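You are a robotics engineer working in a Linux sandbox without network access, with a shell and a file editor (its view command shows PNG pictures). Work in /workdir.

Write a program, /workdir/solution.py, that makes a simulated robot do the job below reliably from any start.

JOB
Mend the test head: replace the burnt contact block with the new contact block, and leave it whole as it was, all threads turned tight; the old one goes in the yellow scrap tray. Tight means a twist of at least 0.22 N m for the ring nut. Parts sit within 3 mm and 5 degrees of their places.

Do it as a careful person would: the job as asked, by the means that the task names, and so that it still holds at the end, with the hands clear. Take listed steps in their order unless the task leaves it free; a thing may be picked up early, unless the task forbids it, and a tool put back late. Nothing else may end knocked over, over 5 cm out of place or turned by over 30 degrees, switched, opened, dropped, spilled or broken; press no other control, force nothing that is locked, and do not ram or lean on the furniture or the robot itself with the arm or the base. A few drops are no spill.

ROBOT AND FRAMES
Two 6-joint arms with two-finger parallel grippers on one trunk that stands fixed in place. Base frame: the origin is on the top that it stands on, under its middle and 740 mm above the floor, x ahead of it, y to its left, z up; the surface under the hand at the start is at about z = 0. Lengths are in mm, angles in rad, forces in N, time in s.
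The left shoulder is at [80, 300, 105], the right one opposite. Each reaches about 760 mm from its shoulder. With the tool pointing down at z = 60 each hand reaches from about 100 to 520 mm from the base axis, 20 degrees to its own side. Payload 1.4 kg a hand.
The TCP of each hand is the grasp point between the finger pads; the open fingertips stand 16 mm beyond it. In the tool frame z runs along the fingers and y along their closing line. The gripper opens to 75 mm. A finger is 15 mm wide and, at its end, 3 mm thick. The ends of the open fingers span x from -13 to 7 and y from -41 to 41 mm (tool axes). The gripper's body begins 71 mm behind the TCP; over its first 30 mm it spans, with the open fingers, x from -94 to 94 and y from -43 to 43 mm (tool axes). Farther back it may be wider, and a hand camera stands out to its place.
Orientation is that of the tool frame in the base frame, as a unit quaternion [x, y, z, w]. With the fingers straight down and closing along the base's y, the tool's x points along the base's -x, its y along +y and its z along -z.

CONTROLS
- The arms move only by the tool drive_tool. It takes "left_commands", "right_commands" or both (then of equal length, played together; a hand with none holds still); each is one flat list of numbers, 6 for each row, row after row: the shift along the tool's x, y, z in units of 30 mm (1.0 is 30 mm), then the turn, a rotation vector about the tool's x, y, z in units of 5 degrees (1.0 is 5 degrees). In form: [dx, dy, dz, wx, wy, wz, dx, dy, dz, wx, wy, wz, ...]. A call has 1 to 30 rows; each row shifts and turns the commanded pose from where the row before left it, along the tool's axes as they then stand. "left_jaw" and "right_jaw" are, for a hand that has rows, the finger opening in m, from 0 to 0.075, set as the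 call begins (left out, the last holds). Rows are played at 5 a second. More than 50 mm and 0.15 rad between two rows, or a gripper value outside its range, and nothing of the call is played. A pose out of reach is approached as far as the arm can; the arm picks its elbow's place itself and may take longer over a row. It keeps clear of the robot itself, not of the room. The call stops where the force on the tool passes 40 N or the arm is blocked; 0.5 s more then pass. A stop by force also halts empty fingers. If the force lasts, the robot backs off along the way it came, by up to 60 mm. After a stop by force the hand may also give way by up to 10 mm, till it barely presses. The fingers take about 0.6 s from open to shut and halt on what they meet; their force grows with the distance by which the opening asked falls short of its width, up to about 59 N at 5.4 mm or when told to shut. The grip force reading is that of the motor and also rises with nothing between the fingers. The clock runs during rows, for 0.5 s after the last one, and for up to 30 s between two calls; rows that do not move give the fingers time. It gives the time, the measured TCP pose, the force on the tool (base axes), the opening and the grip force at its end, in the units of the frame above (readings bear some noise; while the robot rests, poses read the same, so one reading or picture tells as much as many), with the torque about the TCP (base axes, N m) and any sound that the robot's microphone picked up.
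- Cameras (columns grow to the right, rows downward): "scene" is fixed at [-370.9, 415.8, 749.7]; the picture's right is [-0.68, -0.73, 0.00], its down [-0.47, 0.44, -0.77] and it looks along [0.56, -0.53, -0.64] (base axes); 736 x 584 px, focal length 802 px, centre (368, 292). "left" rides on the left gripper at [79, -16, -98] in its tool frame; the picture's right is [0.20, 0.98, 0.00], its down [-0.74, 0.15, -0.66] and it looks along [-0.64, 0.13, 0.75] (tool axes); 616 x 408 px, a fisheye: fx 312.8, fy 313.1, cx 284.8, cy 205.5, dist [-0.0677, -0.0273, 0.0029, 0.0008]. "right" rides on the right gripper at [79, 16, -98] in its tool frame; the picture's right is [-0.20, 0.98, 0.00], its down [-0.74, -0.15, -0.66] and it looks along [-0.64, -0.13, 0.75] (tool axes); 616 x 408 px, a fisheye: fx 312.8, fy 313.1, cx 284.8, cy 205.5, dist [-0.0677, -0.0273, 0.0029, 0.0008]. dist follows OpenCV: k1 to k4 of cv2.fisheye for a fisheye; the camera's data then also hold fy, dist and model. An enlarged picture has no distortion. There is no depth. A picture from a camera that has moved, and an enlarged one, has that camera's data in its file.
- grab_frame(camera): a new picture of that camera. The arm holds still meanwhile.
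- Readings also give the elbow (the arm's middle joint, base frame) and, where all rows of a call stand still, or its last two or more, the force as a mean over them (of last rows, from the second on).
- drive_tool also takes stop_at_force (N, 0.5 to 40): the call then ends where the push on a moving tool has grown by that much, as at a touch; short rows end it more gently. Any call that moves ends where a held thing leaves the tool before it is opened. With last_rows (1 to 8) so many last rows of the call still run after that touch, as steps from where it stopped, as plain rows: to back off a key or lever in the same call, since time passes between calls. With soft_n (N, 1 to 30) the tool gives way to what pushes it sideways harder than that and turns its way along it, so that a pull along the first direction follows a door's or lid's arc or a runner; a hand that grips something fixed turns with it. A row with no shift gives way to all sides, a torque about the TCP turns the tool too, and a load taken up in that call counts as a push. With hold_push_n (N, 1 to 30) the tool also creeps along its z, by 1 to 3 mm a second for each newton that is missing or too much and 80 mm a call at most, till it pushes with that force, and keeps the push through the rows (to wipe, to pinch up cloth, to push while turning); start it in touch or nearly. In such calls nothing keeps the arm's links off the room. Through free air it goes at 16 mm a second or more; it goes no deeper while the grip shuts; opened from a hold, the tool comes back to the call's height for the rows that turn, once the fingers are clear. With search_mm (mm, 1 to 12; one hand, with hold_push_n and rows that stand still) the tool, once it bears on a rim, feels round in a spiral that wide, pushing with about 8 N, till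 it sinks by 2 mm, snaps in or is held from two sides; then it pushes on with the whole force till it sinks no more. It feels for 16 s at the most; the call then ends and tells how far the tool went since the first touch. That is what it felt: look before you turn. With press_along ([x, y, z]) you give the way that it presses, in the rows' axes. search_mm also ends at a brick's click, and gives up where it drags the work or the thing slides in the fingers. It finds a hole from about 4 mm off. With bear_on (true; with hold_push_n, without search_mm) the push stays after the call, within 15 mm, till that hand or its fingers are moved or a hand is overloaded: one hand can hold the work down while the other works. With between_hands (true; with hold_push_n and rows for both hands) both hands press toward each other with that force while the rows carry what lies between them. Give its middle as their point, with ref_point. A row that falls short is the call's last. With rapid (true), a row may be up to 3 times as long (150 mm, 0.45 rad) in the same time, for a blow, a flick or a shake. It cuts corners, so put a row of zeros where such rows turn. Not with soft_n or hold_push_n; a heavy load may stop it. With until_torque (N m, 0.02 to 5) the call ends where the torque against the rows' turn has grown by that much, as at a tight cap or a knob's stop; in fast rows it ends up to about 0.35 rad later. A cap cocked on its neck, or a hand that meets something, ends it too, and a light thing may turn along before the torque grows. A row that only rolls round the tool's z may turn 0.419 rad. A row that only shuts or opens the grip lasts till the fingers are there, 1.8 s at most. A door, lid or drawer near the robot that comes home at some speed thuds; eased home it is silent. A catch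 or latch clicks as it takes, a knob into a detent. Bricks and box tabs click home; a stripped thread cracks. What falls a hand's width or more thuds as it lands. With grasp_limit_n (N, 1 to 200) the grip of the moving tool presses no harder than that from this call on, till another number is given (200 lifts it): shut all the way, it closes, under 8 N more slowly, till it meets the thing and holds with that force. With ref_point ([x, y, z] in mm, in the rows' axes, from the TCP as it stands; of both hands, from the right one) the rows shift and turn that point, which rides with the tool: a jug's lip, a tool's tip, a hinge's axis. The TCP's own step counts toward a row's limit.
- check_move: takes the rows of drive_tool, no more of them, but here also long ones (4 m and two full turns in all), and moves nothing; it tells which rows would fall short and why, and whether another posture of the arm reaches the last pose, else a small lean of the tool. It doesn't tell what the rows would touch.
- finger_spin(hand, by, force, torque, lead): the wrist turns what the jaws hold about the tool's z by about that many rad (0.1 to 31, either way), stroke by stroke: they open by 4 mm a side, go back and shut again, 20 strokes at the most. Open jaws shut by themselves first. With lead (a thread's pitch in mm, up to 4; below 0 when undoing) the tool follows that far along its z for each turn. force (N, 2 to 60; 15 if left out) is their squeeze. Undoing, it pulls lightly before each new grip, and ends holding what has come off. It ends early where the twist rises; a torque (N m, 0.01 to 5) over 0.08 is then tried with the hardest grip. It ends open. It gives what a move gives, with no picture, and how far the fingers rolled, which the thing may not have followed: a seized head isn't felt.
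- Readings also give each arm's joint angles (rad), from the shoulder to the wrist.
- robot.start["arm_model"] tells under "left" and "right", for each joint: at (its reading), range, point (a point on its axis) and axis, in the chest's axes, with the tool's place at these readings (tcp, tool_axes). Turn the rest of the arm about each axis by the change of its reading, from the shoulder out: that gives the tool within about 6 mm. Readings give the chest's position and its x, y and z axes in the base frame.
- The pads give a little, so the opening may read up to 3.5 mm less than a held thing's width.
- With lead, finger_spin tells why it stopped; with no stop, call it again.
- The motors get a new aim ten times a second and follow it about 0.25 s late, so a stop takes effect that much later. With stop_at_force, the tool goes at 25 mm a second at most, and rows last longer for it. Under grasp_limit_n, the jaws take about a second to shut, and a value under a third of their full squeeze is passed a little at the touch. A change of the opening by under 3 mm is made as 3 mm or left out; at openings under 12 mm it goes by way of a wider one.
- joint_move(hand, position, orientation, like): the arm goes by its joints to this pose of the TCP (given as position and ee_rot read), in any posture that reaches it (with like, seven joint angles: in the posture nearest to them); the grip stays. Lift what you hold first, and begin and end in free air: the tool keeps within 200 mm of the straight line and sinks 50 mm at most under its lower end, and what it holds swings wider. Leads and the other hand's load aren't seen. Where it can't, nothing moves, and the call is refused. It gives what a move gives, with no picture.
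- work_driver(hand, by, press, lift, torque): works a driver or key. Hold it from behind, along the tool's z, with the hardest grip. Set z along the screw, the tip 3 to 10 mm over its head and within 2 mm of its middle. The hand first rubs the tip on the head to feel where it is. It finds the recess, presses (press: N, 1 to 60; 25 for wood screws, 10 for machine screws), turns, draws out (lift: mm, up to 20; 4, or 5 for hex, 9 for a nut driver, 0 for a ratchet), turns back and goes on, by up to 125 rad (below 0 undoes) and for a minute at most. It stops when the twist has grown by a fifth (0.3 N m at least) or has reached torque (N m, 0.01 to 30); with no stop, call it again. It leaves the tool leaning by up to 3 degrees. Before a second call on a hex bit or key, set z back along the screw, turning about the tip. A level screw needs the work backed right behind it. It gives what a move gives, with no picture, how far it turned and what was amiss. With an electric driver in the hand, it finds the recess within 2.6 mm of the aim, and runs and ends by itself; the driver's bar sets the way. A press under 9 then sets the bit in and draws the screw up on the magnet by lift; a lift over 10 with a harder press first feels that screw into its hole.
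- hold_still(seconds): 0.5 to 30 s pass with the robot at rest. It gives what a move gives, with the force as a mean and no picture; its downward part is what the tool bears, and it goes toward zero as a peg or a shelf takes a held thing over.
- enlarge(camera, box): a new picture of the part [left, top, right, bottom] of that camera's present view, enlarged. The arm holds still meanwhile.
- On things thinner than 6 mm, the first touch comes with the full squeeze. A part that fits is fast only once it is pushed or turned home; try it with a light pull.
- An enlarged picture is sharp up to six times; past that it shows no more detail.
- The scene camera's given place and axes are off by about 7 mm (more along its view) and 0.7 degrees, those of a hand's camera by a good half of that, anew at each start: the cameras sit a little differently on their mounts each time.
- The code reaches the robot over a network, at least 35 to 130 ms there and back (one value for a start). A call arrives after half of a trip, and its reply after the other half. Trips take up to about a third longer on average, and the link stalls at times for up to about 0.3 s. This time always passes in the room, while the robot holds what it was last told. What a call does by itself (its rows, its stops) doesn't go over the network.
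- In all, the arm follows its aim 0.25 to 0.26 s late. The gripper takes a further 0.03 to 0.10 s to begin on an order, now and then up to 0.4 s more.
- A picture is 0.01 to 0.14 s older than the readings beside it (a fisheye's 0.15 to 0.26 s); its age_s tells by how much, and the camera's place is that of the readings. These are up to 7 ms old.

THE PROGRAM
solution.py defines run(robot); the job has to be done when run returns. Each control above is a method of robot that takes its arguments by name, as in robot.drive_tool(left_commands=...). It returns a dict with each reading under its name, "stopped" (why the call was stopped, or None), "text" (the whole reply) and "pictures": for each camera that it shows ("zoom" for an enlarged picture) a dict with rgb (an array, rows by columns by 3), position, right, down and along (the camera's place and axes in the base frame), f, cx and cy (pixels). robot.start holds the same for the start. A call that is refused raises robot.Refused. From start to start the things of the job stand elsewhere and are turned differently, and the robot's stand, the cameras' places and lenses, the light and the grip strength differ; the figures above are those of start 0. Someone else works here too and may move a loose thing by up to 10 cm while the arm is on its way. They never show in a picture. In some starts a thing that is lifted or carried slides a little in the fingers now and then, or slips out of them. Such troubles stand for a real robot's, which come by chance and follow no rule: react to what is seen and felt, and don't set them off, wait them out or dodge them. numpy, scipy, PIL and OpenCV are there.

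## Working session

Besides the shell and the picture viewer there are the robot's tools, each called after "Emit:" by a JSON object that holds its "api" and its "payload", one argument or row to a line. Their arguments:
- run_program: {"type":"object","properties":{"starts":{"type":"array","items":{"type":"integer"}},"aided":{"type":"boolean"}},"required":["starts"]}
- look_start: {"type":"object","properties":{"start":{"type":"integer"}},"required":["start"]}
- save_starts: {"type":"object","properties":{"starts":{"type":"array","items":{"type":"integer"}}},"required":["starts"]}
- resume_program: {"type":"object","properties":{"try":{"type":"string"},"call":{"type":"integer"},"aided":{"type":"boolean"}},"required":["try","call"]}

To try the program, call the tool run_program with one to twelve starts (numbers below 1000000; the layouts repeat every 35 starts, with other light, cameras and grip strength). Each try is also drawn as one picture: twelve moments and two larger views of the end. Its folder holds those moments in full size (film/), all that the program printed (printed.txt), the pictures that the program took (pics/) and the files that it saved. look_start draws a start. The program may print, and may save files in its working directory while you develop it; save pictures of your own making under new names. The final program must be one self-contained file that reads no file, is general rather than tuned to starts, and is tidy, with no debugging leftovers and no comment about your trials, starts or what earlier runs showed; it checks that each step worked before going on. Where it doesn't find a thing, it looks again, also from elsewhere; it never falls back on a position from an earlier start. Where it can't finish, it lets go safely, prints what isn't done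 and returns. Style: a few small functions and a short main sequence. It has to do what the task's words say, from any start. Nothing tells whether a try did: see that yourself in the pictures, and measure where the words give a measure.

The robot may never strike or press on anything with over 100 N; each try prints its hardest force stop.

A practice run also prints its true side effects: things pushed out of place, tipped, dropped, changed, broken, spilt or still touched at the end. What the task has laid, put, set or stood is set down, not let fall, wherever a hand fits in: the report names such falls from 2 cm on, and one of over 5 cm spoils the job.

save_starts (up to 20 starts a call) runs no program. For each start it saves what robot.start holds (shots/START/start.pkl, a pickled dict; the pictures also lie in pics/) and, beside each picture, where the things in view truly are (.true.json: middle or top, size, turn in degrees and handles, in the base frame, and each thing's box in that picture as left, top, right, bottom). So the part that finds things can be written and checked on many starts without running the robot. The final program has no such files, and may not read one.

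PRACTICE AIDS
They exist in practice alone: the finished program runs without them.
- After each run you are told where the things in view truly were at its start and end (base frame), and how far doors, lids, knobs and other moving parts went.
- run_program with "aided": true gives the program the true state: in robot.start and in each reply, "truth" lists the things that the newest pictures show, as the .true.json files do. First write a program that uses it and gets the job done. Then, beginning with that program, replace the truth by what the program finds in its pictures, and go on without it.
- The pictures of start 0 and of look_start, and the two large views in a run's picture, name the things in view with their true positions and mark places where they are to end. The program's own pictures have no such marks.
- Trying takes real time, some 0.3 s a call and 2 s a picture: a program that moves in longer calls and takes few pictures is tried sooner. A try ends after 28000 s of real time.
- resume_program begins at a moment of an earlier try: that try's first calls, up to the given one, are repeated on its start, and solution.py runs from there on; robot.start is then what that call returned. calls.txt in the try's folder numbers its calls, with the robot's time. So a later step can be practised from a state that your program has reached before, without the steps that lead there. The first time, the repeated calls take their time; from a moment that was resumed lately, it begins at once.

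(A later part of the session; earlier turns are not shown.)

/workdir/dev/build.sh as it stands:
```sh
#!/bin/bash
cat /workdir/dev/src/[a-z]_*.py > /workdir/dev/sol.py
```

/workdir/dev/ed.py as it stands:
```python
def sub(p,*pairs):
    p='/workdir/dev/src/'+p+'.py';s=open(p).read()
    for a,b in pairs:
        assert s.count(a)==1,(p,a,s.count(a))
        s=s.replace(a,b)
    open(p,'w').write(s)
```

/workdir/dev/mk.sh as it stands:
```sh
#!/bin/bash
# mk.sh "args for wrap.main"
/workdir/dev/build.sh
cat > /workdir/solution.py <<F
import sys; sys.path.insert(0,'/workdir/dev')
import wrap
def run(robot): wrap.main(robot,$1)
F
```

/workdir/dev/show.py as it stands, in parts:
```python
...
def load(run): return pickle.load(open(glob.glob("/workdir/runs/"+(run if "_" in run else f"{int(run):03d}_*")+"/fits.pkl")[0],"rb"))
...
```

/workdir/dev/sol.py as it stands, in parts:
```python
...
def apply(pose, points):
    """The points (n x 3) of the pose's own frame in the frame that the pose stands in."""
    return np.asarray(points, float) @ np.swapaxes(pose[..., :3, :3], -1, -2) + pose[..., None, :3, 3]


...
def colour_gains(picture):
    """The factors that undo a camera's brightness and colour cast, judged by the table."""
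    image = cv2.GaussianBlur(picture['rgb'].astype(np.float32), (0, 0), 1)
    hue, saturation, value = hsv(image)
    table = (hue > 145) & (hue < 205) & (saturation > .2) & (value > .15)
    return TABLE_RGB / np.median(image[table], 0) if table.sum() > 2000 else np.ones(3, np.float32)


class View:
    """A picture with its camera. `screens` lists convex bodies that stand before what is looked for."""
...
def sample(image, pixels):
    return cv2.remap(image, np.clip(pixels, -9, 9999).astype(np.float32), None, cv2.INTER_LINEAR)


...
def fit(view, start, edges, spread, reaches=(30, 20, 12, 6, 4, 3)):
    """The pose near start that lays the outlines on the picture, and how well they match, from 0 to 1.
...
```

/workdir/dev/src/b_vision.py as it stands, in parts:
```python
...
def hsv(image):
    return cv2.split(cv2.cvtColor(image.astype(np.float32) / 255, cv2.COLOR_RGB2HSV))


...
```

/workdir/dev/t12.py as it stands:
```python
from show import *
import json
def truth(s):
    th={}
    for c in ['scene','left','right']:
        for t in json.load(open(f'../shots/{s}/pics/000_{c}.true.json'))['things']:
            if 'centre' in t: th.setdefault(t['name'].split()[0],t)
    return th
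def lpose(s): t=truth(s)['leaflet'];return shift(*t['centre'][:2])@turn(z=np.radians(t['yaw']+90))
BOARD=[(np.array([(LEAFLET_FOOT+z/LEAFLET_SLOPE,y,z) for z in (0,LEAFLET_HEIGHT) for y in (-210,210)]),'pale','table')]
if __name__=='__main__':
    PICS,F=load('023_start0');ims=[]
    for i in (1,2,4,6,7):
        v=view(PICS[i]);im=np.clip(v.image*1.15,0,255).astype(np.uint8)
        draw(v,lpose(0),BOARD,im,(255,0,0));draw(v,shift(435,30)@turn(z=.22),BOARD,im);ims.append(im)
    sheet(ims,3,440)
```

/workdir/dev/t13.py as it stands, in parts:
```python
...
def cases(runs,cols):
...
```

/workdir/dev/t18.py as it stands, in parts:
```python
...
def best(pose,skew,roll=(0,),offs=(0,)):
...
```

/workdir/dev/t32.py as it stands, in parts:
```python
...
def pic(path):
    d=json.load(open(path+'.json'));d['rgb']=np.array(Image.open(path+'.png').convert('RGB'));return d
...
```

```bash
cd /workdir/dev; cat > t37.py <<'F'
from t32 import *
import sol,random
G=[]
for d in glob.glob('../shots/*')+glob.glob('../runs/042_*')+glob.glob('../runs/035_*'):
    for side in('left','right'):
        p=glob.glob(d+f'/pics/*0_{side}.png')
        if p: G.append(colour_gains({'rgb':np.array(Image.open(sorted(p)[0]).convert('RGB'))}))
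G=np.array(G);print(len(G),'gain',np.percentile(G.mean(1),[0,2,10,50,90,98,100]))
random.seed(1);cases={}
for d in sorted(glob.glob('../runs/041_*')+glob.glob('../runs/039_*')):
    PICS,FITS=load(os.path.basename(d));best={}
    for f in FITS:
        c=(f['edges'][0][1],'held' if tuple(f['spread'][:2])==(4,1) else 'seat' if tuple(f['spread'][:3])==(3,3,6) else 'free')
        if f['match']>best.get((c,f['id']),{'match':.5})['match']: best[c,f['id']]=f
    for (c,i),f in best.items(): cases.setdefault(c,[]).append((PICS[i],f))
variants={'same':(None,(1,1,1),1),'bright':(.72,(1,1,1),1),'brighter':(.62,(1,1,1),1),'warm':(None,(1.05,1,.95),1),'cool':(None,(.95,1,1.05),1),'green':(None,(1,1.04,1),1),'wash':(None,(1,1,1),.82)}
print(' '*22,*[f'{k:>15}' for k in variants])
for c,x in sorted(cases.items()):
    x=random.sample(x,min(len(x),24));out=[]
    for name,(gain,cast,sat) in variants.items():
        ms=[];bad=0
        for p,f in x:
            k=1 if gain is None else p['gains'].mean()/gain
            raw=cv2.imdecode(p['png'],1).astype(np.float32);top=raw.max(2,keepdims=True);raw=np.clip((top+(raw-top)*sat)*k,0,255)
            v=View(dict(p['pic'],rgb=raw),(p['gains']/k*cast).astype(np.float32));v.pose=p['pose'];v.screens=f['screens']
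            pose,m=fit(v,f['pose'],f['edges'],f['spread'],(20,12,6,4,3));ms.append(m/f['match'])
            mid=np.concatenate([e[0] for e in f['edges']]).mean(0)[None];bad+=norm(apply(pose,mid)-apply(f['pose'],mid))>2
        out.append(f'{np.median(ms):.2f} {np.min(ms):.2f} b{bad:<2d}')
    print(f'{c[0]+" "+c[1]:18} {len(x):3d}',*[f'{o:>15}' for o in out])
F
python3 t37.py
```

```text
156 gain [0.74 0.75 0.82 1.02 1.16 1.28 1.5 ]
                                  same          bright        brighter            warm            cool           green            wash
!blue free          24   1.00 0.99 b1    1.00 0.99 b1    1.00 0.99 b1    0.98 0.85 b1    1.00 0.99 b1    0.98 0.89 b1    0.99 0.85 b1 
!blue held          24   1.00 0.99 b0    1.00 0.99 b0    1.00 0.97 b0    0.96 0.88 b1    1.02 1.00 b0    1.00 0.87 b0    0.97 0.90 b0 
!blue seat          24   1.00 0.99 b0    1.00 0.99 b0    1.00 0.98 b0    0.89 0.83 b0    1.15 1.00 b0    1.00 0.98 b0    0.91 0.87 b0 
amber free          24   1.02 0.98 b0    1.02 0.99 b0    1.00 0.59 b4    1.03 0.98 b0    1.00 0.94 b0    1.00 0.92 b0    0.99 0.92 b0 
amber held          24   1.05 1.00 b0    1.05 1.00 b0    1.02 0.85 b0    1.06 1.00 b0    1.03 0.92 b0    1.05 0.93 b0    0.99 0.89 b0 
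amber seat          24   1.11 1.00 b0    1.08 0.69 b0    0.88 0.16 b2    1.12 1.00 b0    1.08 0.94 b0    1.11 0.99 b0    0.97 0.67 b0 
brown free          24   1.00 0.92 b3    1.00 0.92 b3    1.00 0.92 b3    1.01 0.90 b3    0.92 0.66 b2    0.98 0.81 b2    0.89 0.32 b4 
brown held          24   1.00 0.96 b0    1.00 0.96 b0    1.00 0.96 b0    1.02 1.00 b1    0.91 0.13 b0    0.99 0.52 b0    0.88 0.16 b0 
brown seat           2   1.00 1.00 b0    1.00 1.00 b0    1.00 1.00 b0    1.01 1.00 b0    0.97 0.97 b0    1.00 1.00 b0    0.91 0.84 b0 
dark free           24   1.00 0.99 b0    1.00 0.99 b0    1.00 0.99 b0    1.00 0.96 b0    1.00 0.99 b0    0.98 0.80 b0    1.00 0.99 b0 
green free          24   1.00 0.99 b2    1.00 0.99 b2    1.00 0.99 b2    1.00 0.99 b2    1.00 0.89 b3    1.00 0.98 b2    1.00 0.95 b2 
green held          24   1.00 0.98 b0    1.00 0.98 b0    1.00 0.98 b0    1.00 0.95 b0    1.00 0.99 b0    1.00 0.99 b0    1.00 0.95 b0 
green seat          24   1.00 0.98 b0    1.00 0.98 b0    1.00 0.97 b0    1.00 0.97 b0    1.00 0.99 b0    1.00 1.00 b0    0.99 0.95 b0 
orange free         24   1.00 1.00 b0    1.00 0.78 b0    0.99 0.69 b0    1.00 0.79 b0    1.00 0.84 b0    1.00 0.82 b0    0.99 0.74 b0 
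red free            24   1.00 0.99 b3    1.00 0.99 b3    1.00 0.99 b3    1.03 0.96 b3    0.90 0.78 b4    1.00 0.81 b3    0.80 0.64 b12
red held            24   1.00 1.00 b0    1.00 0.99 b0    1.00 0.84 b0    1.00 0.98 b0    0.88 0.73 b0    1.00 0.84 b0    0.75 0.60 b0 
red seat            24   1.00 1.00 b0    1.00 0.93 b0    0.95 0.68 b0    1.00 0.87 b0    0.81 0.64 b1    0.82 0.72 b0    0.70 0.45 b1 
yellow free         24   1.00 0.86 b3    1.00 0.84 b4    0.99 0.74 b6    0.99 0.82 b7    1.00 0.84 b3    1.00 0.79 b4    0.95 0.84 b15
```

```bash
cd /workdir/dev; cat > t38.py <<'F'
from t32 import *
H=np.zeros((10,14))
for d in sorted(glob.glob('../runs/035_*')+glob.glob('../runs/042_*')+glob.glob('../runs/041_*')):
    for side in('left','right','scene'):
        g=colour_gains(pic(d+'/pics/000_'+side))
        for p in sorted(glob.glob(d+f'/pics/*_{side}.png'))[::3]:
            h,s,v=hsv(cv2.GaussianBlur(np.array(Image.open(p).convert('RGB')).astype(np.float32),(0,0),.8)*g);h=(h+40)%360-40
            k=cv2.erode(((h>-30)&(h<14)&(s>.2)&(v>.12)).astype(np.uint8),np.ones((3,3)))>0
            H+=np.histogram2d(s[k],h[k],[np.r_[.2,.25,.3,.35,.4,.45,.5,.55,.6,.7,1],np.arange(-30,14,3)])[0]
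print('    ',*[f'{x:5d}' for x in np.arange(-30,12,3)])
for lo,r in zip([.2,.25,.3,.35,.4,.45,.5,.55,.6,.7],H): print(f'{lo:4.2f}',*[f'{x/1000:5.0f}' for x in r])
F
python3 t38.py; python3 - <<'F'
from ed import sub
sub('b_vision',("'red': (-15, 12, .4, 1, .1, 1), 'orange': (10, 32, .5, 1, .4, 1), 'brown': (8, 40, .3, .68, .1, .55)","'red': (-6, 12, .32, 1, .1, 1), 'orange': (10, 33, .45, 1, .4, 1), 'brown': (12, 42, .25, .68, .1, .55)"))
F
./build.sh; python3 t37.py | grep -E "same|red|brown|orange"
```

```text
       -30   -27   -24   -21   -18   -15   -12    -9    -6    -3     0     3     6     9
0.20     0     0     0     0     0     0     0     0     0     0     0     0     0     0
0.25     0     0     0     0     0     4     1     1     0     0     0     0     0     0
0.30     0     0     0     0     0     8   146    16     1     0     0     1     1     0
0.35     0     0     0     0     0     1   376   134     0     0     1     4     2     2
0.40     0     0     0     0     0     0     0     0     0     0     3    13     9     5
0.45     0     0     0     0     0     0     0     0     0     0     9    36    25     2
0.50     0     0     0     0     0     0     0     0     0     0    25    84    22     0
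0.55     0     0     0     0     0     0     0     0     0     0    78   172     9     0
0.60     0     0     0     0     0     0     0     0     0     0   526   590     3     0
0.70     0     0     0     0     0     0     0     0     0     0   351   437     0     0
                                  same          bright        brighter            warm            cool           green            wash
brown free          24   1.01 0.92 b3    1.01 0.92 b3    1.01 0.92 b3    1.02 0.36 b5    0.97 0.88 b2    0.99 0.89 b3    1.00 0.79 b2 
brown held          24   1.01 1.00 b0    1.01 1.00 b0    1.01 1.00 b0    1.02 0.98 b1    1.00 0.82 b0    1.00 0.80 b0    1.00 0.67 b0 
brown seat           2   1.02 1.00 b0    1.02 1.00 b0    1.02 1.00 b0    1.09 1.05 b0    1.00 1.00 b0    1.01 1.00 b0    1.00 1.00 b0 
orange free         24   1.00 1.00 b0    1.00 0.78 b0    1.00 0.73 b0    1.00 0.79 b0    1.00 0.94 b0    1.00 0.82 b0    1.00 0.78 b0 
red free            24   1.03 1.00 b3    1.03 1.00 b3    1.03 1.00 b3    1.04 0.96 b2    1.00 0.97 b3    1.02 0.81 b3    1.01 0.91 b3 
red held            24   1.00 0.99 b0    1.01 0.99 b0    1.00 0.90 b0    1.00 0.98 b0    1.00 0.99 b0    0.99 0.84 b0    1.00 0.87 b0 
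red seat            24   1.12 1.00 b0    1.10 1.00 b0    1.02 0.81 b0    1.00 0.87 b0    1.05 1.00 b0    0.82 0.72 b0    1.01 0.78 b0 
```

```bash
cd /workdir/dev; python3 - <<'F'
from ed import sub
sub('b_vision',("'red': (-6, 12, .32, 1, .1, 1), 'orange': (10, 33, .45, 1, .4, 1), 'brown': (12, 42, .25, .68, .1, .55)","'red': (-4, 14, .33, 1, .1, 1), 'orange': (14, 33, .45, 1, .4, 1), 'brown': (14, 42, .27, .68, .1, .55)"))
F
./mk.sh "verb=1"; python3 t37.py | grep -E "same|red|brown|orange"; awk 'length>120{print FILENAME": "FNR": "length}' src/*.py; head -20 t7.py
```

```text
                                  same          bright        brighter            warm            cool           green            wash
brown free          24   1.00 0.92 b3    1.00 0.92 b3    1.00 0.92 b3    1.02 0.77 b4    0.96 0.69 b1    0.99 0.89 b3    0.97 0.67 b2 
brown held          24   1.00 1.00 b0    1.00 1.00 b0    1.00 1.00 b0    1.02 0.98 b1    0.97 0.60 b0    1.00 0.80 b0    0.99 0.62 b0 
brown seat           2   1.01 1.00 b0    1.01 1.00 b0    1.01 1.00 b0    1.05 1.00 b0    1.00 1.00 b0    1.01 1.00 b0    0.97 0.97 b0 
orange free         24   1.00 1.00 b0    1.00 0.78 b0    1.00 0.73 b0    1.00 0.79 b0    1.00 0.94 b0    1.00 0.82 b0    1.00 0.78 b0 
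red free            24   1.03 1.00 b2    1.03 1.00 b2    1.03 1.00 b2    1.04 0.97 b2    1.00 0.96 b3    1.02 1.00 b2    0.99 0.91 b3 
red held            24   1.00 0.99 b0    1.01 0.99 b0    1.00 0.90 b0    1.00 0.99 b0    1.00 1.00 b0    1.00 0.98 b0    1.00 0.81 b0 
red seat            24   1.13 1.00 b0    1.12 1.00 b0    1.05 0.87 b0    1.11 1.00 b0    1.02 1.00 b0    1.00 0.88 b0    0.97 0.77 b0 
"""offline planning test with true poses"""
from sol import *
from t12 import truth
import pickle,json,sys,time
np.set_printoptions(precision=0,suppress=True,linewidth=170)
class R: pass
Arm.can_follow=lambda s,p:s.clearance(np.array(subdivided(p,10,.1)),hand_balls(54,s.outward)).min()>-2
def drive(s,rows,**k):
    for r in rows: s.reading=stepped(s.reading,r*ROW_UNITS)
    s.resting=False
Arm.drive=drive
def setup(s):
    r=R();r.start=d=pickle.load(open(f'../shots/{s}/start.pkl','rb'));th=truth(s)
    cell=Cell(r);V=[View(d['pictures']['scene'],cell.scene_gains)]+[a.view_of(d['pictures'][a.side]) for a in cell.arms]
    P=lambda n,z=0:shift(*th[n]['centre'][:2],z)@turn(z=np.radians(th[n]['yaw']+90))
    cell.leaflet=find_leaflet(V);cell.put_head(P('dust'))
    for v in V: cell.note_table(v)
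    for a in cell.arms: back_away(cell,a)
    for a in cell.arms: cell.rest(a)
    cell.leaflet=P('leaflet');cell.tray.pose=P('yellow')@turn(z=np.pi/2);cell.new_block.pose=P('new',th['new']['centre'][2]-10)
```

Emit:
{"api": "run_program", "payload": {
  "starts": [77,80,82,84,85,86,87,88,89,90,91,92]
}}

```text
start 77: the program ran to its end; ended at 849 s after 630 calls; force stops 0; side effects: none; picture: runs/043_start77/film.png
truly, at the start (base frame, mm): new contact block middle [333.0, 256.0, 10.0], turned 166.0 degrees; dust hood middle [175.0, 100.0, 66.0], turned -90.0 degrees; yellow scrap tray top [181.0, -167.0, 4.0], turned -107.0 degrees; nest plate middle [455.0, -340.0, 9.0], turned -95.0 degrees; leaflet middle [499.0, 51.0, 133.0], turned -98.0 degrees; antistatic pad middle [155.0, 320.0, 4.0], turned -90.0 degrees; yellow scrap tray middle [181.0, -167.0, 11.0], turned -107.0 degrees
truly, at the end (base frame, mm): guide plate middle [175.0, 100.0, 62.0], turned -90.0 degrees; dust hood middle [175.0, 102.0, 66.0], turned -123.0 degrees; ring nut middle [175.0, 100.0, 53.0], turned 85.0 degrees; burnt contact block middle [180.0, -167.0, 14.0], turned -107.0 degrees; yellow scrap tray top [181.0, -167.0, 4.0], turned -107.0 degrees; antistatic pad middle [155.0, 320.0, 4.0], turned -90.0 degrees; nest plate middle [455.0, -340.0, 9.0], turned -95.0 degrees; yellow scrap tray middle [181.0, -167.0, 11.0], turned -107.0 degrees; leaflet middle [499.0, 51.0, 133.0], turned -98.0 degrees
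The test head is mended.

start 80: the program ran to its end; ended at 499 s after 352 calls; force stops 0; side effects: none; picture: runs/043_start80/film.png
truly, at the start (base frame, mm): new contact block middle [310.0, 104.0, 10.0], turned 108.0 degrees; dust hood middle [175.0, 100.0, 66.0], turned -90.0 degrees; yellow scrap tray top [157.0, -92.0, 4.0], turned -104.0 degrees; nest plate middle [455.0, -340.0, 9.0], turned -95.0 degrees; antistatic pad middle [155.0, 320.0, 4.0], turned -90.0 degrees; leaflet middle [500.0, 23.0, 133.0], turned -105.0 degrees; yellow scrap tray middle [157.0, -92.0, 11.0], turned -104.0 degrees
truly, at the end (base frame, mm): dust hood middle [176.0, 102.0, 66.0], turned -91.0 degrees; ring nut middle [175.0, 100.0, 53.0], turned -69.0 degrees; burnt contact block middle [158.0, -88.0, 14.0], turned 18.0 degrees; yellow scrap tray top [157.0, -92.0, 4.0], turned -104.0 degrees; antistatic pad middle [155.0, 320.0, 4.0], turned -90.0 degrees; nest plate middle [455.0, -340.0, 9.0], turned -95.0 degrees; yellow scrap tray middle [157.0, -92.0, 11.0], turned -104.0 degrees
The test head is mended.

start 82: the program ran to its end; ended at 627 s after 472 calls; force stops 0; side effects: none; picture: runs/043_start82/film.png
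truly, at the start (base frame, mm): new contact block middle [103.0, 509.0, 10.0], turned -152.0 degrees; dust hood middle [175.0, 200.0, 66.0], turned -90.0 degrees; yellow scrap tray top [254.0, -67.0, 4.0], turned -108.0 degrees; nest plate middle [455.0, -240.0, 9.0], turned -95.0 degrees; leaflet middle [449.0, 292.0, 133.0], turned -74.0 degrees; antistatic pad middle [155.0, 420.0, 4.0], turned -90.0 degrees; yellow scrap tray middle [254.0, -67.0, 11.0], turned -108.0 degrees
truly, at the end (base frame, mm): dust hood middle [175.0, 202.0, 66.0], turned -90.0 degrees; ring nut middle [175.0, 200.0, 53.0], turned 150.0 degrees; burnt contact block middle [258.0, -74.0, 14.0], turned 107.0 degrees; yellow scrap tray top [254.0, -67.0, 4.0], turned -108.0 degrees; antistatic pad middle [153.0, 420.0, 4.0], turned -92.0 degrees; leaflet middle [449.0, 292.0, 133.0], turned -74.0 degrees; nest plate middle [455.0, -240.0, 9.0], turned -95.0 degrees; yellow scrap tray middle [254.0, -67.0, 11.0], turned -108.0 degrees
The test head is mended.

start 84: the program ran to its end; ended at 593 s after 421 calls; force stops 0; side effects: none; picture: runs/043_start84/film.png
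truly, at the start (base frame, mm): new contact block middle [228.0, 354.0, 10.0], turned 156.0 degrees; dust hood middle [175.0, 100.0, 66.0], turned -90.0 degrees; nest plate middle [455.0, -340.0, 9.0], turned -95.0 degrees; antistatic pad middle [155.0, 320.0, 4.0], turned -90.0 degrees; yellow scrap tray middle [218.0, -176.0, 11.0], turned -81.0 degrees; leaflet middle [467.0, 108.0, 133.0], turned -72.0 degrees
truly, at the end (base frame, mm): guide plate middle [175.0, 100.0, 62.0], turned -90.0 degrees; dust hood middle [174.0, 102.0, 66.0], turned -90.0 degrees; ring nut middle [175.0, 100.0, 53.0], turned 109.0 degrees; burnt contact block middle [218.0, -177.0, 14.0], turned -110.0 degrees; yellow scrap tray top [218.0, -176.0, 4.0], turned -81.0 degrees; antistatic pad middle [155.0, 320.0, 4.0], turned -90.0 degrees; nest plate middle [455.0, -340.0, 9.0], turned -95.0 degrees; yellow scrap tray middle [218.0, -176.0, 11.0], turned -81.0 degrees; leaflet middle [467.0, 108.0, 133.0], turned -72.0 degrees
The test head is mended.

start 85: the program ran to its end; ended at 486 s after 337 calls; force stops 0; side effects: none; picture: runs/043_start85/film.png
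truly, at the start (base frame, mm): new contact block middle [187.0, 228.0, 10.0], turned 65.0 degrees; dust hood middle [175.0, 100.0, 66.0], turned -90.0 degrees; yellow scrap tray top [147.0, -113.0, 4.0], turned -72.0 degrees; nest plate middle [455.0, -340.0, 9.0], turned -95.0 degrees; leaflet middle [485.0, 97.0, 133.0], turned -106.0 degrees; antistatic pad middle [155.0, 320.0, 4.0], turned -90.0 degrees; yellow scrap tray middle [147.0, -113.0, 11.0], turned -72.0 degrees
truly, at the end (base frame, mm): dust hood middle [174.0, 102.0, 66.0], turned -91.0 degrees; ring nut middle [175.0, 100.0, 53.0], turned 25.0 degrees; burnt contact block middle [146.0, -111.0, 14.0], turned 19.0 degrees; yellow scrap tray top [147.0, -113.0, 4.0], turned -72.0 degrees; antistatic pad middle [155.0, 320.0, 4.0], turned -90.0 degrees; nest plate middle [455.0, -340.0, 9.0], turned -95.0 degrees; yellow scrap tray middle [147.0, -113.0, 11.0], turned -72.0 degrees; leaflet middle [485.0, 97.0, 133.0], turned -106.0 degrees
The test head is mended.

start 86: the program ran to its end; ended at 793 s after 585 calls; force stops 0; side effects: none; picture: runs/043_start86/film.png
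truly, at the start (base frame, mm): new contact block middle [12.0, 100.0, 10.0], turned 53.0 degrees; dust hood middle [175.0, -100.0, 66.0], turned -90.0 degrees; yellow scrap tray top [256.0, -282.0, 4.0], turned -128.0 degrees; yellow scrap tray middle [256.0, -282.0, 11.0], turned -128.0 degrees; leaflet middle [455.0, -138.0, 133.0], turned -93.0 degrees; nest plate middle [455.0, -540.0, 9.0], turned -95.0 degrees; antistatic pad middle [155.0, 120.0, 4.0], turned -90.0 degrees
truly, at the end (base frame, mm): guide plate middle [175.0, -100.0, 62.0], turned -90.0 degrees; dust hood middle [174.0, -101.0, 66.0], turned -91.0 degrees; ring nut middle [175.0, -100.0, 53.0], turned -162.0 degrees; burnt contact block middle [255.0, -283.0, 14.0], turned 55.0 degrees; yellow scrap tray top [256.0, -282.0, 4.0], turned -128.0 degrees; yellow scrap tray middle [256.0, -282.0, 11.0], turned -128.0 degrees; nest plate middle [455.0, -540.0, 9.0], turned -95.0 degrees; leaflet middle [455.0, -138.0, 133.0], turned -93.0 degrees; antistatic pad middle [155.0, 120.0, 4.0], turned -90.0 degrees
The test head is mended.

start 87: the program ran to its end; ended at 569 s after 386 calls; force stops 0; side effects: none; picture: runs/043_start87/film.png
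truly, at the start (base frame, mm): new contact block middle [94.0, 123.0, 10.0], turned 101.0 degrees; dust hood middle [175.0, 0.0, 66.0], turned -90.0 degrees; yellow scrap tray top [260.0, -294.0, 4.0], turned -126.0 degrees; yellow scrap tray middle [260.0, -294.0, 11.0], turned -126.0 degrees; nest plate middle [455.0, -440.0, 9.0], turned -95.0 degrees; antistatic pad middle [155.0, 220.0, 4.0], turned -90.0 degrees; leaflet middle [418.0, 76.0, 133.0], turned -102.0 degrees
truly, at the end (base frame, mm): new contact block middle [175.0, 0.0, 54.0], turned -91.0 degrees; dust hood middle [175.0, -1.0, 66.0], turned -91.0 degrees; ring nut middle [175.0, 0.0, 53.0], turned -34.0 degrees; burnt contact block middle [260.0, -295.0, 14.0], turned -127.0 degrees; yellow scrap tray top [260.0, -294.0, 4.0], turned -126.0 degrees; yellow scrap tray middle [260.0, -294.0, 11.0], turned -126.0 degrees; nest plate middle [455.0, -440.0, 9.0], turned -95.0 degrees; antistatic pad middle [155.0, 220.0, 4.0], turned -90.0 degrees; leaflet middle [418.0, 76.0, 133.0], turned -102.0 degrees
The test head is mended.

start 88: the program ran to its end; ended at 520 s after 358 calls; force stops 0; side effects: none; picture: runs/043_start88/film.png
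truly, at the start (base frame, mm): new contact block middle [293.0, 277.0, 10.0], turned -3.0 degrees; dust hood middle [175.0, 100.0, 66.0], turned -90.0 degrees; yellow scrap tray top [142.0, -119.0, 4.0], turned -93.0 degrees; nest plate middle [455.0, -340.0, 9.0], turned -95.0 degrees; antistatic pad middle [155.0, 320.0, 4.0], turned -90.0 degrees; leaflet middle [490.0, -5.0, 133.0], turned -78.0 degrees; yellow scrap tray middle [142.0, -119.0, 11.0], turned -93.0 degrees
truly, at the end (base frame, mm): dust hood middle [176.0, 101.0, 66.0], turned -90.0 degrees; ring nut middle [175.0, 100.0, 53.0], turned -70.0 degrees; burnt contact block middle [139.0, -116.0, 14.0], turned -1.0 degrees; yellow scrap tray top [142.0, -119.0, 4.0], turned -93.0 degrees; antistatic pad middle [155.0, 320.0, 4.0], turned -90.0 degrees; nest plate middle [455.0, -340.0, 9.0], turned -95.0 degrees; yellow scrap tray middle [142.0, -119.0, 11.0], turned -93.0 degrees
The test head is mended.

start 89: the program ran to its end; ended at 506 s after 378 calls; force stops 0; side effects: none; picture: runs/043_start89/film.png
truly, at the start (base frame, mm): new contact block middle [273.0, 301.0, 10.0], turned 125.0 degrees; dust hood middle [175.0, 100.0, 66.0], turned -90.0 degrees; yellow scrap tray top [221.0, -163.0, 4.0], turned -69.0 degrees; nest plate middle [455.0, -340.0, 9.0], turned -95.0 degrees; antistatic pad middle [155.0, 320.0, 4.0], turned -90.0 degrees; leaflet middle [462.0, 171.0, 133.0], turned -92.0 degrees; yellow scrap tray middle [221.0, -163.0, 11.0], turned -69.0 degrees
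truly, at the end (base frame, mm): dust hood middle [174.0, 102.0, 66.0], turned -93.0 degrees; ring nut middle [175.0, 100.0, 53.0], turned -141.0 degrees; burnt contact block middle [224.0, -163.0, 14.0], turned 166.0 degrees; antistatic pad middle [155.0, 320.0, 4.0], turned -90.0 degrees; nest plate middle [455.0, -340.0, 9.0], turned -95.0 degrees; yellow scrap tray middle [221.0, -163.0, 11.0], turned -69.0 degrees; leaflet middle [462.0, 171.0, 133.0], turned -92.0 degrees
The test head is mended.

start 90: the program ran to its end; ended at 469 s after 340 calls; force stops 0; side effects: none; picture: runs/043_start90/film.png
truly, at the start (base frame, mm): new contact block middle [310.0, 76.0, 10.0], turned 0.0 degrees; dust hood middle [175.0, 100.0, 66.0], turned -90.0 degrees; yellow scrap tray top [154.0, -175.0, 4.0], turned -76.0 degrees; nest plate middle [455.0, -340.0, 9.0], turned -95.0 degrees; antistatic pad middle [155.0, 320.0, 4.0], turned -90.0 degrees; leaflet middle [484.0, 128.0, 133.0], turned -86.0 degrees; yellow scrap tray middle [154.0, -175.0, 11.0], turned -76.0 degrees
truly, at the end (base frame, mm): dust hood middle [175.0, 101.0, 66.0], turned -90.0 degrees; ring nut middle [175.0, 100.0, 53.0], turned 172.0 degrees; burnt contact block middle [156.0, -176.0, 14.0], turned 103.0 degrees; yellow scrap tray top [154.0, -175.0, 4.0], turned -76.0 degrees; antistatic pad middle [155.0, 320.0, 4.0], turned -90.0 degrees; nest plate middle [455.0, -340.0, 9.0], turned -95.0 degrees; yellow scrap tray middle [154.0, -175.0, 11.0], turned -76.0 degrees; leaflet middle [484.0, 128.0, 133.0], turned -86.0 degrees
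The test head is mended.

start 91: the program ran to its end; ended at 450 s after 332 calls; force stops 0; side effects: none; picture: runs/043_start91/film.png
truly, at the start (base frame, mm): new contact block middle [98.0, -59.0, 10.0], turned 179.0 degrees; dust hood middle [175.0, -200.0, 66.0], turned -90.0 degrees; yellow scrap tray top [147.0, -487.0, 4.0], turned -78.0 degrees; leaflet middle [466.0, -146.0, 133.0], turned -85.0 degrees; yellow scrap tray middle [147.0, -487.0, 11.0], turned -78.0 degrees; antistatic pad middle [155.0, 20.0, 4.0], turned -90.0 degrees; nest plate middle [455.0, -640.0, 9.0], turned -95.0 degrees
truly, at the end (base frame, mm): dust hood middle [174.0, -201.0, 66.0], turned -86.0 degrees; burnt contact block middle [154.0, -492.0, 14.0], turned 136.0 degrees; yellow scrap tray top [147.0, -487.0, 4.0], turned -78.0 degrees; yellow scrap tray middle [147.0, -487.0, 11.0], turned -78.0 degrees; nest plate middle [455.0, -640.0, 9.0], turned -95.0 degrees; leaflet middle [466.0, -146.0, 133.0], turned -85.0 degrees; antistatic pad middle [155.0, 20.0, 4.0], turned -90.0 degrees
The test head is mended.

start 92: the program ran to its end; ended at 612 s after 469 calls; force stops 0; side effects: none; picture: runs/043_start92/film.png
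truly, at the start (base frame, mm): new contact block middle [233.0, 141.0, 10.0], turned -15.0 degrees; dust hood middle [175.0, -100.0, 66.0], turned -90.0 degrees; yellow scrap tray top [238.0, -269.0, 4.0], turned -84.0 degrees; yellow scrap tray middle [238.0, -269.0, 11.0], turned -84.0 degrees; leaflet middle [444.0, -151.0, 133.0], turned -89.0 degrees; nest plate middle [455.0, -540.0, 9.0], turned -95.0 degrees; antistatic pad middle [155.0, 120.0, 4.0], turned -90.0 degrees
truly, at the end (base frame, mm): guide plate middle [175.0, -100.0, 62.0], turned -90.0 degrees; dust hood middle [174.0, -99.0, 66.0], turned -90.0 degrees; ring nut middle [175.0, -100.0, 53.0], turned -125.0 degrees; burnt contact block middle [238.0, -270.0, 14.0], turned -115.0 degrees; yellow scrap tray top [238.0, -269.0, 4.0], turned -84.0 degrees; yellow scrap tray middle [238.0, -269.0, 11.0], turned -84.0 degrees; nest plate middle [455.0, -540.0, 9.0], turned -95.0 degrees; leaflet middle [444.0, -151.0, 133.0], turned -89.0 degrees; antistatic pad middle [155.0, 120.0, 4.0], turned -90.0 degrees
The test head is mended.
```

```bash
cd /workdir/dev; cp -r src src_v7; cat > sum2.sh <<'F'
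for d in ../runs/$1_start*; do echo "--- $(basename $d) $(grep -c held $d/log.txt) looks, $(grep tighten $d/log.txt | tail -1 | sed 's/.*, //')"; grep -E "INJECT|TROUBLE|Stopped|Error|odd|stop:|tighten False|not clear" $d/log.txt | grep -vE "torque grew|held thing left|robot's body" | sed 's/   odd drive_tool//; s/approached as far as the arm can//' | awk '{ if ($0 ~ /has left the fingers/ && prev ~ /INJECT/) {} else print; prev=$0 }' | cut -c1-110 | head -${2:-10}; done
F
chmod +x sum2.sh; ./sum2.sh 043
```

```text
--- 043_start77 16 looks, 0.47]
[36 43] TROUBLE the dust hood has left the fingers [0.0, 75.0]
[46 56] TROUBLE the dust hood is no longer there [75.0, 75.0]
[58 72] TROUBLE the dust hood is no longer there [75.0, 75.0]
[73 99] TROUBLE the dust hood is no longer there [75.0, 75.0]
[94 135] TROUBLE the fingers did not get down beside the dust hood [75.0, 75.0]
--- 043_start80 12 looks, 0.51]
--- 043_start82 14 looks, 0.44]
[270 360] TROUBLE the fingers did not get down beside the guide plate [68.6, 74.9]
[323 424] TROUBLE the ring nut has left the fingers [18.7, 74.9]
--- 043_start84 12 looks, 0.47]
--- 043_start85 12 looks, 0.49]
--- 043_start86 13 looks, 0.43]
[208 284] TROUBLE the new contact block has left the fingers [54.0, 3.9]
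[217 301] TROUBLE the new contact block is no longer there [54.0, 53.9]
--- 043_start87 15 looks, 0.43]
--- 043_start88 12 looks, 0.49]
--- 043_start89 13 looks, 0.49]
[265 349] TROUBLE the ring nut has left the fingers [29.8, 54.0]
--- 043_start90 12 looks, 0.41]
--- 043_start91 13 looks, 0.42]
--- 043_start92 22 looks, 0.5]
```

```bash
cd /workdir/dev; echo 77; sed -n '/== 1/,/== 2/p' ../runs/043_start77/log.txt | grep -vE "Trying|head \[" | cut -c1-118 | head -48; echo 82;  sed -n '/== 6/,/TROUBLE/p' ../runs/043_start82/log.txt | cut -c1-118; sed -n '/== 3/,/== 4/p' ../runs/043_start82/log.txt | grep -E "lower"; echo 92; grep -E "held|==" ../runs/043_start92/log.txt | sed 's/head.*held//' | cut -c1-70 | tail -27; echo 86; grep -E "==|strokes" ../runs/043_start86/log.txt | cut -c1-60
```

```text
77
[19 22] == 1 take off the dust hood (real 39s, checks 3)
[21 23]  grasp dust hood left [ 0.  0. 63.] y-120.0 t0.0 clear 78
[23 27]   travel left [169.2  78.7 131.2] y-122.4 t0.1 miss [-1.5 -2.8  0.6] cost 0.0 rank 0
[33 37]   shut 20.7
[33 37]   closed 20.7 [-0.8 -0.3 60.6] y-120.1 t0.3
[36 43]    stop: stopped in row 18 (left hand): the held thing left the tool; the commanded pose is now the measured o
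[36 43] TROUBLE the dust hood has left the fingers [0.0, 75.0]
[40 47]   spot dust hood True [323.8 -25.5  48.1] y174.8 t134.6 m0.89 #10
[42 51]  grasp dust hood left [-2.3  8.6 25.2] y105.0 t82.5 clear 166
[44 55]   travel left [319.4  -5.5  77.4] y-74.9 t52.9 miss [ 6.7 -1.2  0.4] cost 0.0 rank 0
[46 56]   spot dust hood False [323.8 -25.5  48.1] y174.8 t134.6 m0.89 #11
[46 56] TROUBLE the dust hood is no longer there [75.0, 75.0]
[49 58]   spot dust hood False [323.8 -25.5  48.1] y174.8 t134.6 m0.89 #12
[51 63]   travel left [319.2 -21.9 139.1] y-150.7 t0.6 miss [ 2.2  5.4 -4. ] cost 2.6 rank 0
[53 64]   spot dust hood True [345.8 -23.5  59.7] y-141.2 t137.0 m1.00 #13
[54 64]  grasp dust hood left [ 0.   8.9 22.8] y90.0 t97.5 clear 168
[56 71]   travel left [336.   -6.3  88.5] y-51.5 t39.6 miss [ 4.8 -3.5  1.7] cost 0.0 rank 0
[58 72]   spot dust hood False [345.8 -23.5  59.7] y-141.2 t137.0 m1.00 #14
[58 72] TROUBLE the dust hood is no longer there [75.0, 75.0]
[61 74]   spot dust hood False [345.8 -23.5  59.7] y-141.2 t137.0 m1.00 #15
[63 80]   travel left [354.1 -34.2 150.2] y-148.5 t1.4 miss [ -1.5 -13.4  -4.8] cost 3.8 rank 0
[65 81]   spot dust hood True [345.  -21.1  60.8] y-141.0 t136.4 m1.00 #16
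[68 91]   travel left [246.3 441.7 148.3] y33.9 t1.3 miss [ -1.3 -12.   13. ] cost 0.4 rank 0
[69 91]  grasp dust hood left [-4.5  7.8 24. ] y120.0 t90.0 clear 182
[71 98]   travel left [340.6   1.4  92. ] y-63.5 t53.2 miss [ 7.4 -3.6  6.7] cost 0.0 rank 0
[73 99]   spot dust hood False [345.  -21.1  60.8] y-141.0 t136.4 m1.00 #17
[73 99] TROUBLE the dust hood is no longer there [75.0, 75.0]
[76 101]   spot dust hood False [345.  -21.1  60.8] y-141.0 t136.4 m1.00 #18
[78 107]   travel left [345.  -25.5 151.4] y-148.4 t1.4 miss [ 2.2 -3.7 -4.4] cost 3.8 rank 0
[80 108]   spot dust hood True [361.    0.2  59.7] y-85.6 t136.0 m1.00 #19
[83 118]   travel left [252.  434.6 139.5] y33.7 t1.4 miss [-0.5 -2.8  4.4] cost 0.4 rank 0
[84 118]  grasp dust hood right [ 4.5  7.8 24. ] y-120.0 t90.0 clear 150
[87 128]   travel right [339.4  10.8  85.7] y163.5 t46.4 miss [-0.9  4.4  1.5] cost 0.0 rank 0
[89 130]   spot dust hood True [367.1  20.8  51.7] y-91.7 t134.5 m0.97 #20
[94 135] TROUBLE the fingers did not get down beside the dust hood [75.0, 75.0]
[97 137]   spot dust hood True [369.1  21.7  52.6] y-90.0 t134.4 m0.97 #21
[98 137]  grasp dust hood right [ 2.2  8.4 21.7] y-105.0 t105.0 clear 162
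[100 140]   travel right [349.7  33.4  91.9] y155.8 t29.3 miss [-5.7  2.2 12.2] cost 0.0 rank 0
[102 141]   spot dust hood True [369.3  18.4  51.7] y-90.7 t133.0 m0.98 #22
[107 147]   shut 66.9
[107 147]   closed 66.9 [ 1.6  7.6 22.1] y-104.7 t104.9
[111 158]   travel right [ 310.6 -433.8   73.9] y14.9 t59.9 miss [-0.3 -3.3 -2.1] cost 6.8 rank 0
[113 158]   grip [ 2.1  7.2 21.4] y-103.7 t105.3 m0.61 #23
[115 162]   lower True [ 307.8 -442.8   24.6] y120.2 t42.5 [0.0, -0.4, 0.5]
[120 166]   spot dust hood True [ 289.7 -443.3    1.7] y120.2 t2.6 m0.74 #24
[122 170]  grasp dust hood right [-0.  0. 63.] y-75.0 t0.0 clear 145
[124 174]   travel right [ 291.4 -442.2  104.4] y45.1 t3.6 miss [0.9 3.4 4.6] cost 0.0 rank 0
[126 175]   spot dust hood True [ 287.2 -438.9   -1.7] y120.2 t0.6 m0.92 #25
82
[253 340] == 6 put on the guide plate (real 567s, checks 34)
[256 346]   travel left [246.8 361.7  91.3] y18.2 t0.8 miss [-2.5  1.7 -0.7] cost 0.4 rank 0
[258 347]   spot guide plate True [218.  357.    1.6] y59.2 t2.5 m0.97 #30
[261 350]  grasp guide plate left [ 0.2 -0.  18.1] y0.0 t0.0 clear 51
[263 354]   travel left [222.5 356.7  56.4] y58.8 t3.1 miss [2.7 4.1 1.5] cost 0.0 rank 0
[265 355]   spot guide plate True [220.5 357.8   0.6] y59.5 t0.8 m0.92 #31
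[270 360] TROUBLE the fingers did not get down beside the guide plate [68.6, 74.9]
[150 190]   lower True [219.2 358.3   2.5] y59.8 t0.4 [-0.2, -0.4, -0.2]
92
[125 169] == 4 scrap the burnt contact block (real 287s, checks 18)
[156 206] == 5 put on the new contact block (real 346s, checks 24)
[181 242]    [ 3.3 -7.1 91. ] y0.1 t4.3 F-0.6
[184 246]    [ 3.1 -0.1 65.1] y-0.3 t1.4 F-0.1
[187 250]    [-0.4  0.4 62.9] y0.0 t0.5 F0.5
[190 254]    [-0.4 -2.4 67.1] y0.3 t1.0 F1.5
[193 257]    [-0.5  0.6 62.2] y-0.2 t0.7 F1.4
[196 261]    [-0.4  0.6 60. ] y-0.2 t0.3 F0.8
[201 267] == 6 put on the guide plate (real 447s, checks 31)
[228 308]    [-10.4   3.2  84.2] y0.2 t0.5 F-1.0
[231 311]    [ 2.7  2.4 73.6] y0.2 t0.2 F0.2
[234 315]    [-1.4 -0.9 64.7] y0.2 t0.0 F7.1
[237 319]    [ 0.3  0.3 58.7] y-0.1 t0.2 F0.5
[241 323] == 7 put on the ring nut (real 534s, checks 38)
[267 361]    [ 6.5 -5.7 89.5] y105.1 t1.0 F-0.8
[270 364]    [-1.7 -0.7 67.9] y105.0 t0.3 F-0.1
[273 368]    [ 0.9 -1.  64.3] y104.9 t0.8 F0.0
[276 372]    [ 0.2  0.3 63. ] y104.9 t0.1 F0.1
[279 376]    [-0.3 -0.4 61.7] y105.2 t0.2 F-0.4
[282 380]    [ 1.1 -0.6 64. ] y105.2 t0.2 F1.2
[285 384]    [-0.8  0.4 62.6] y104.7 t0.2 F-1.3
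[288 388]    [-0.2 -0.6 62.6] y105.1 t0.2 F-0.9
[291 391]    [ 0.1  1.6 60.9] y104.9 t0.4 F0.4
[430 559] == 8 put on the dust hood (real 934s, checks 48)
[455 593]    [-8.2  1.6 90. ] y0.0 t2.9 F-1.8
[458 596]    [-0.8  0.9 76.7] y0.2 t2.4 F0.0
[461 600]    [ 1.2  1.8 61.5] y0.1 t1.1 F0.2
86
[0 0] == 0 find the parts (real 0s, checks 0)
[19 21] == 1 take off the dust hood (real 48s, checks 3)
[41 50] == 2 take off the ring nut (real 91s, checks 7)
[56 64]   strokes [-58.5 182.1]
[104 144] == 3 take off the guide plate (real 241s, checks 1
[125 170] == 4 scrap the burnt contact block (real 283s, che
[179 236] == 5 put on the new contact block (real 395s, chec
[298 451] == 6 put on the guide plate (real 717s, checks 56)
[331 492] == 7 put on the ring nut (real 782s, checks 62)
[364 532]   strokes [171.3 231.5]
[545 738] == 8 put on the dust hood (real 1131s, checks 71)
```

```bash
cd /workdir/dev; python3 show.py 043_start77 3 440 10 11 13 14 16 20
```

```text
(no output)
```

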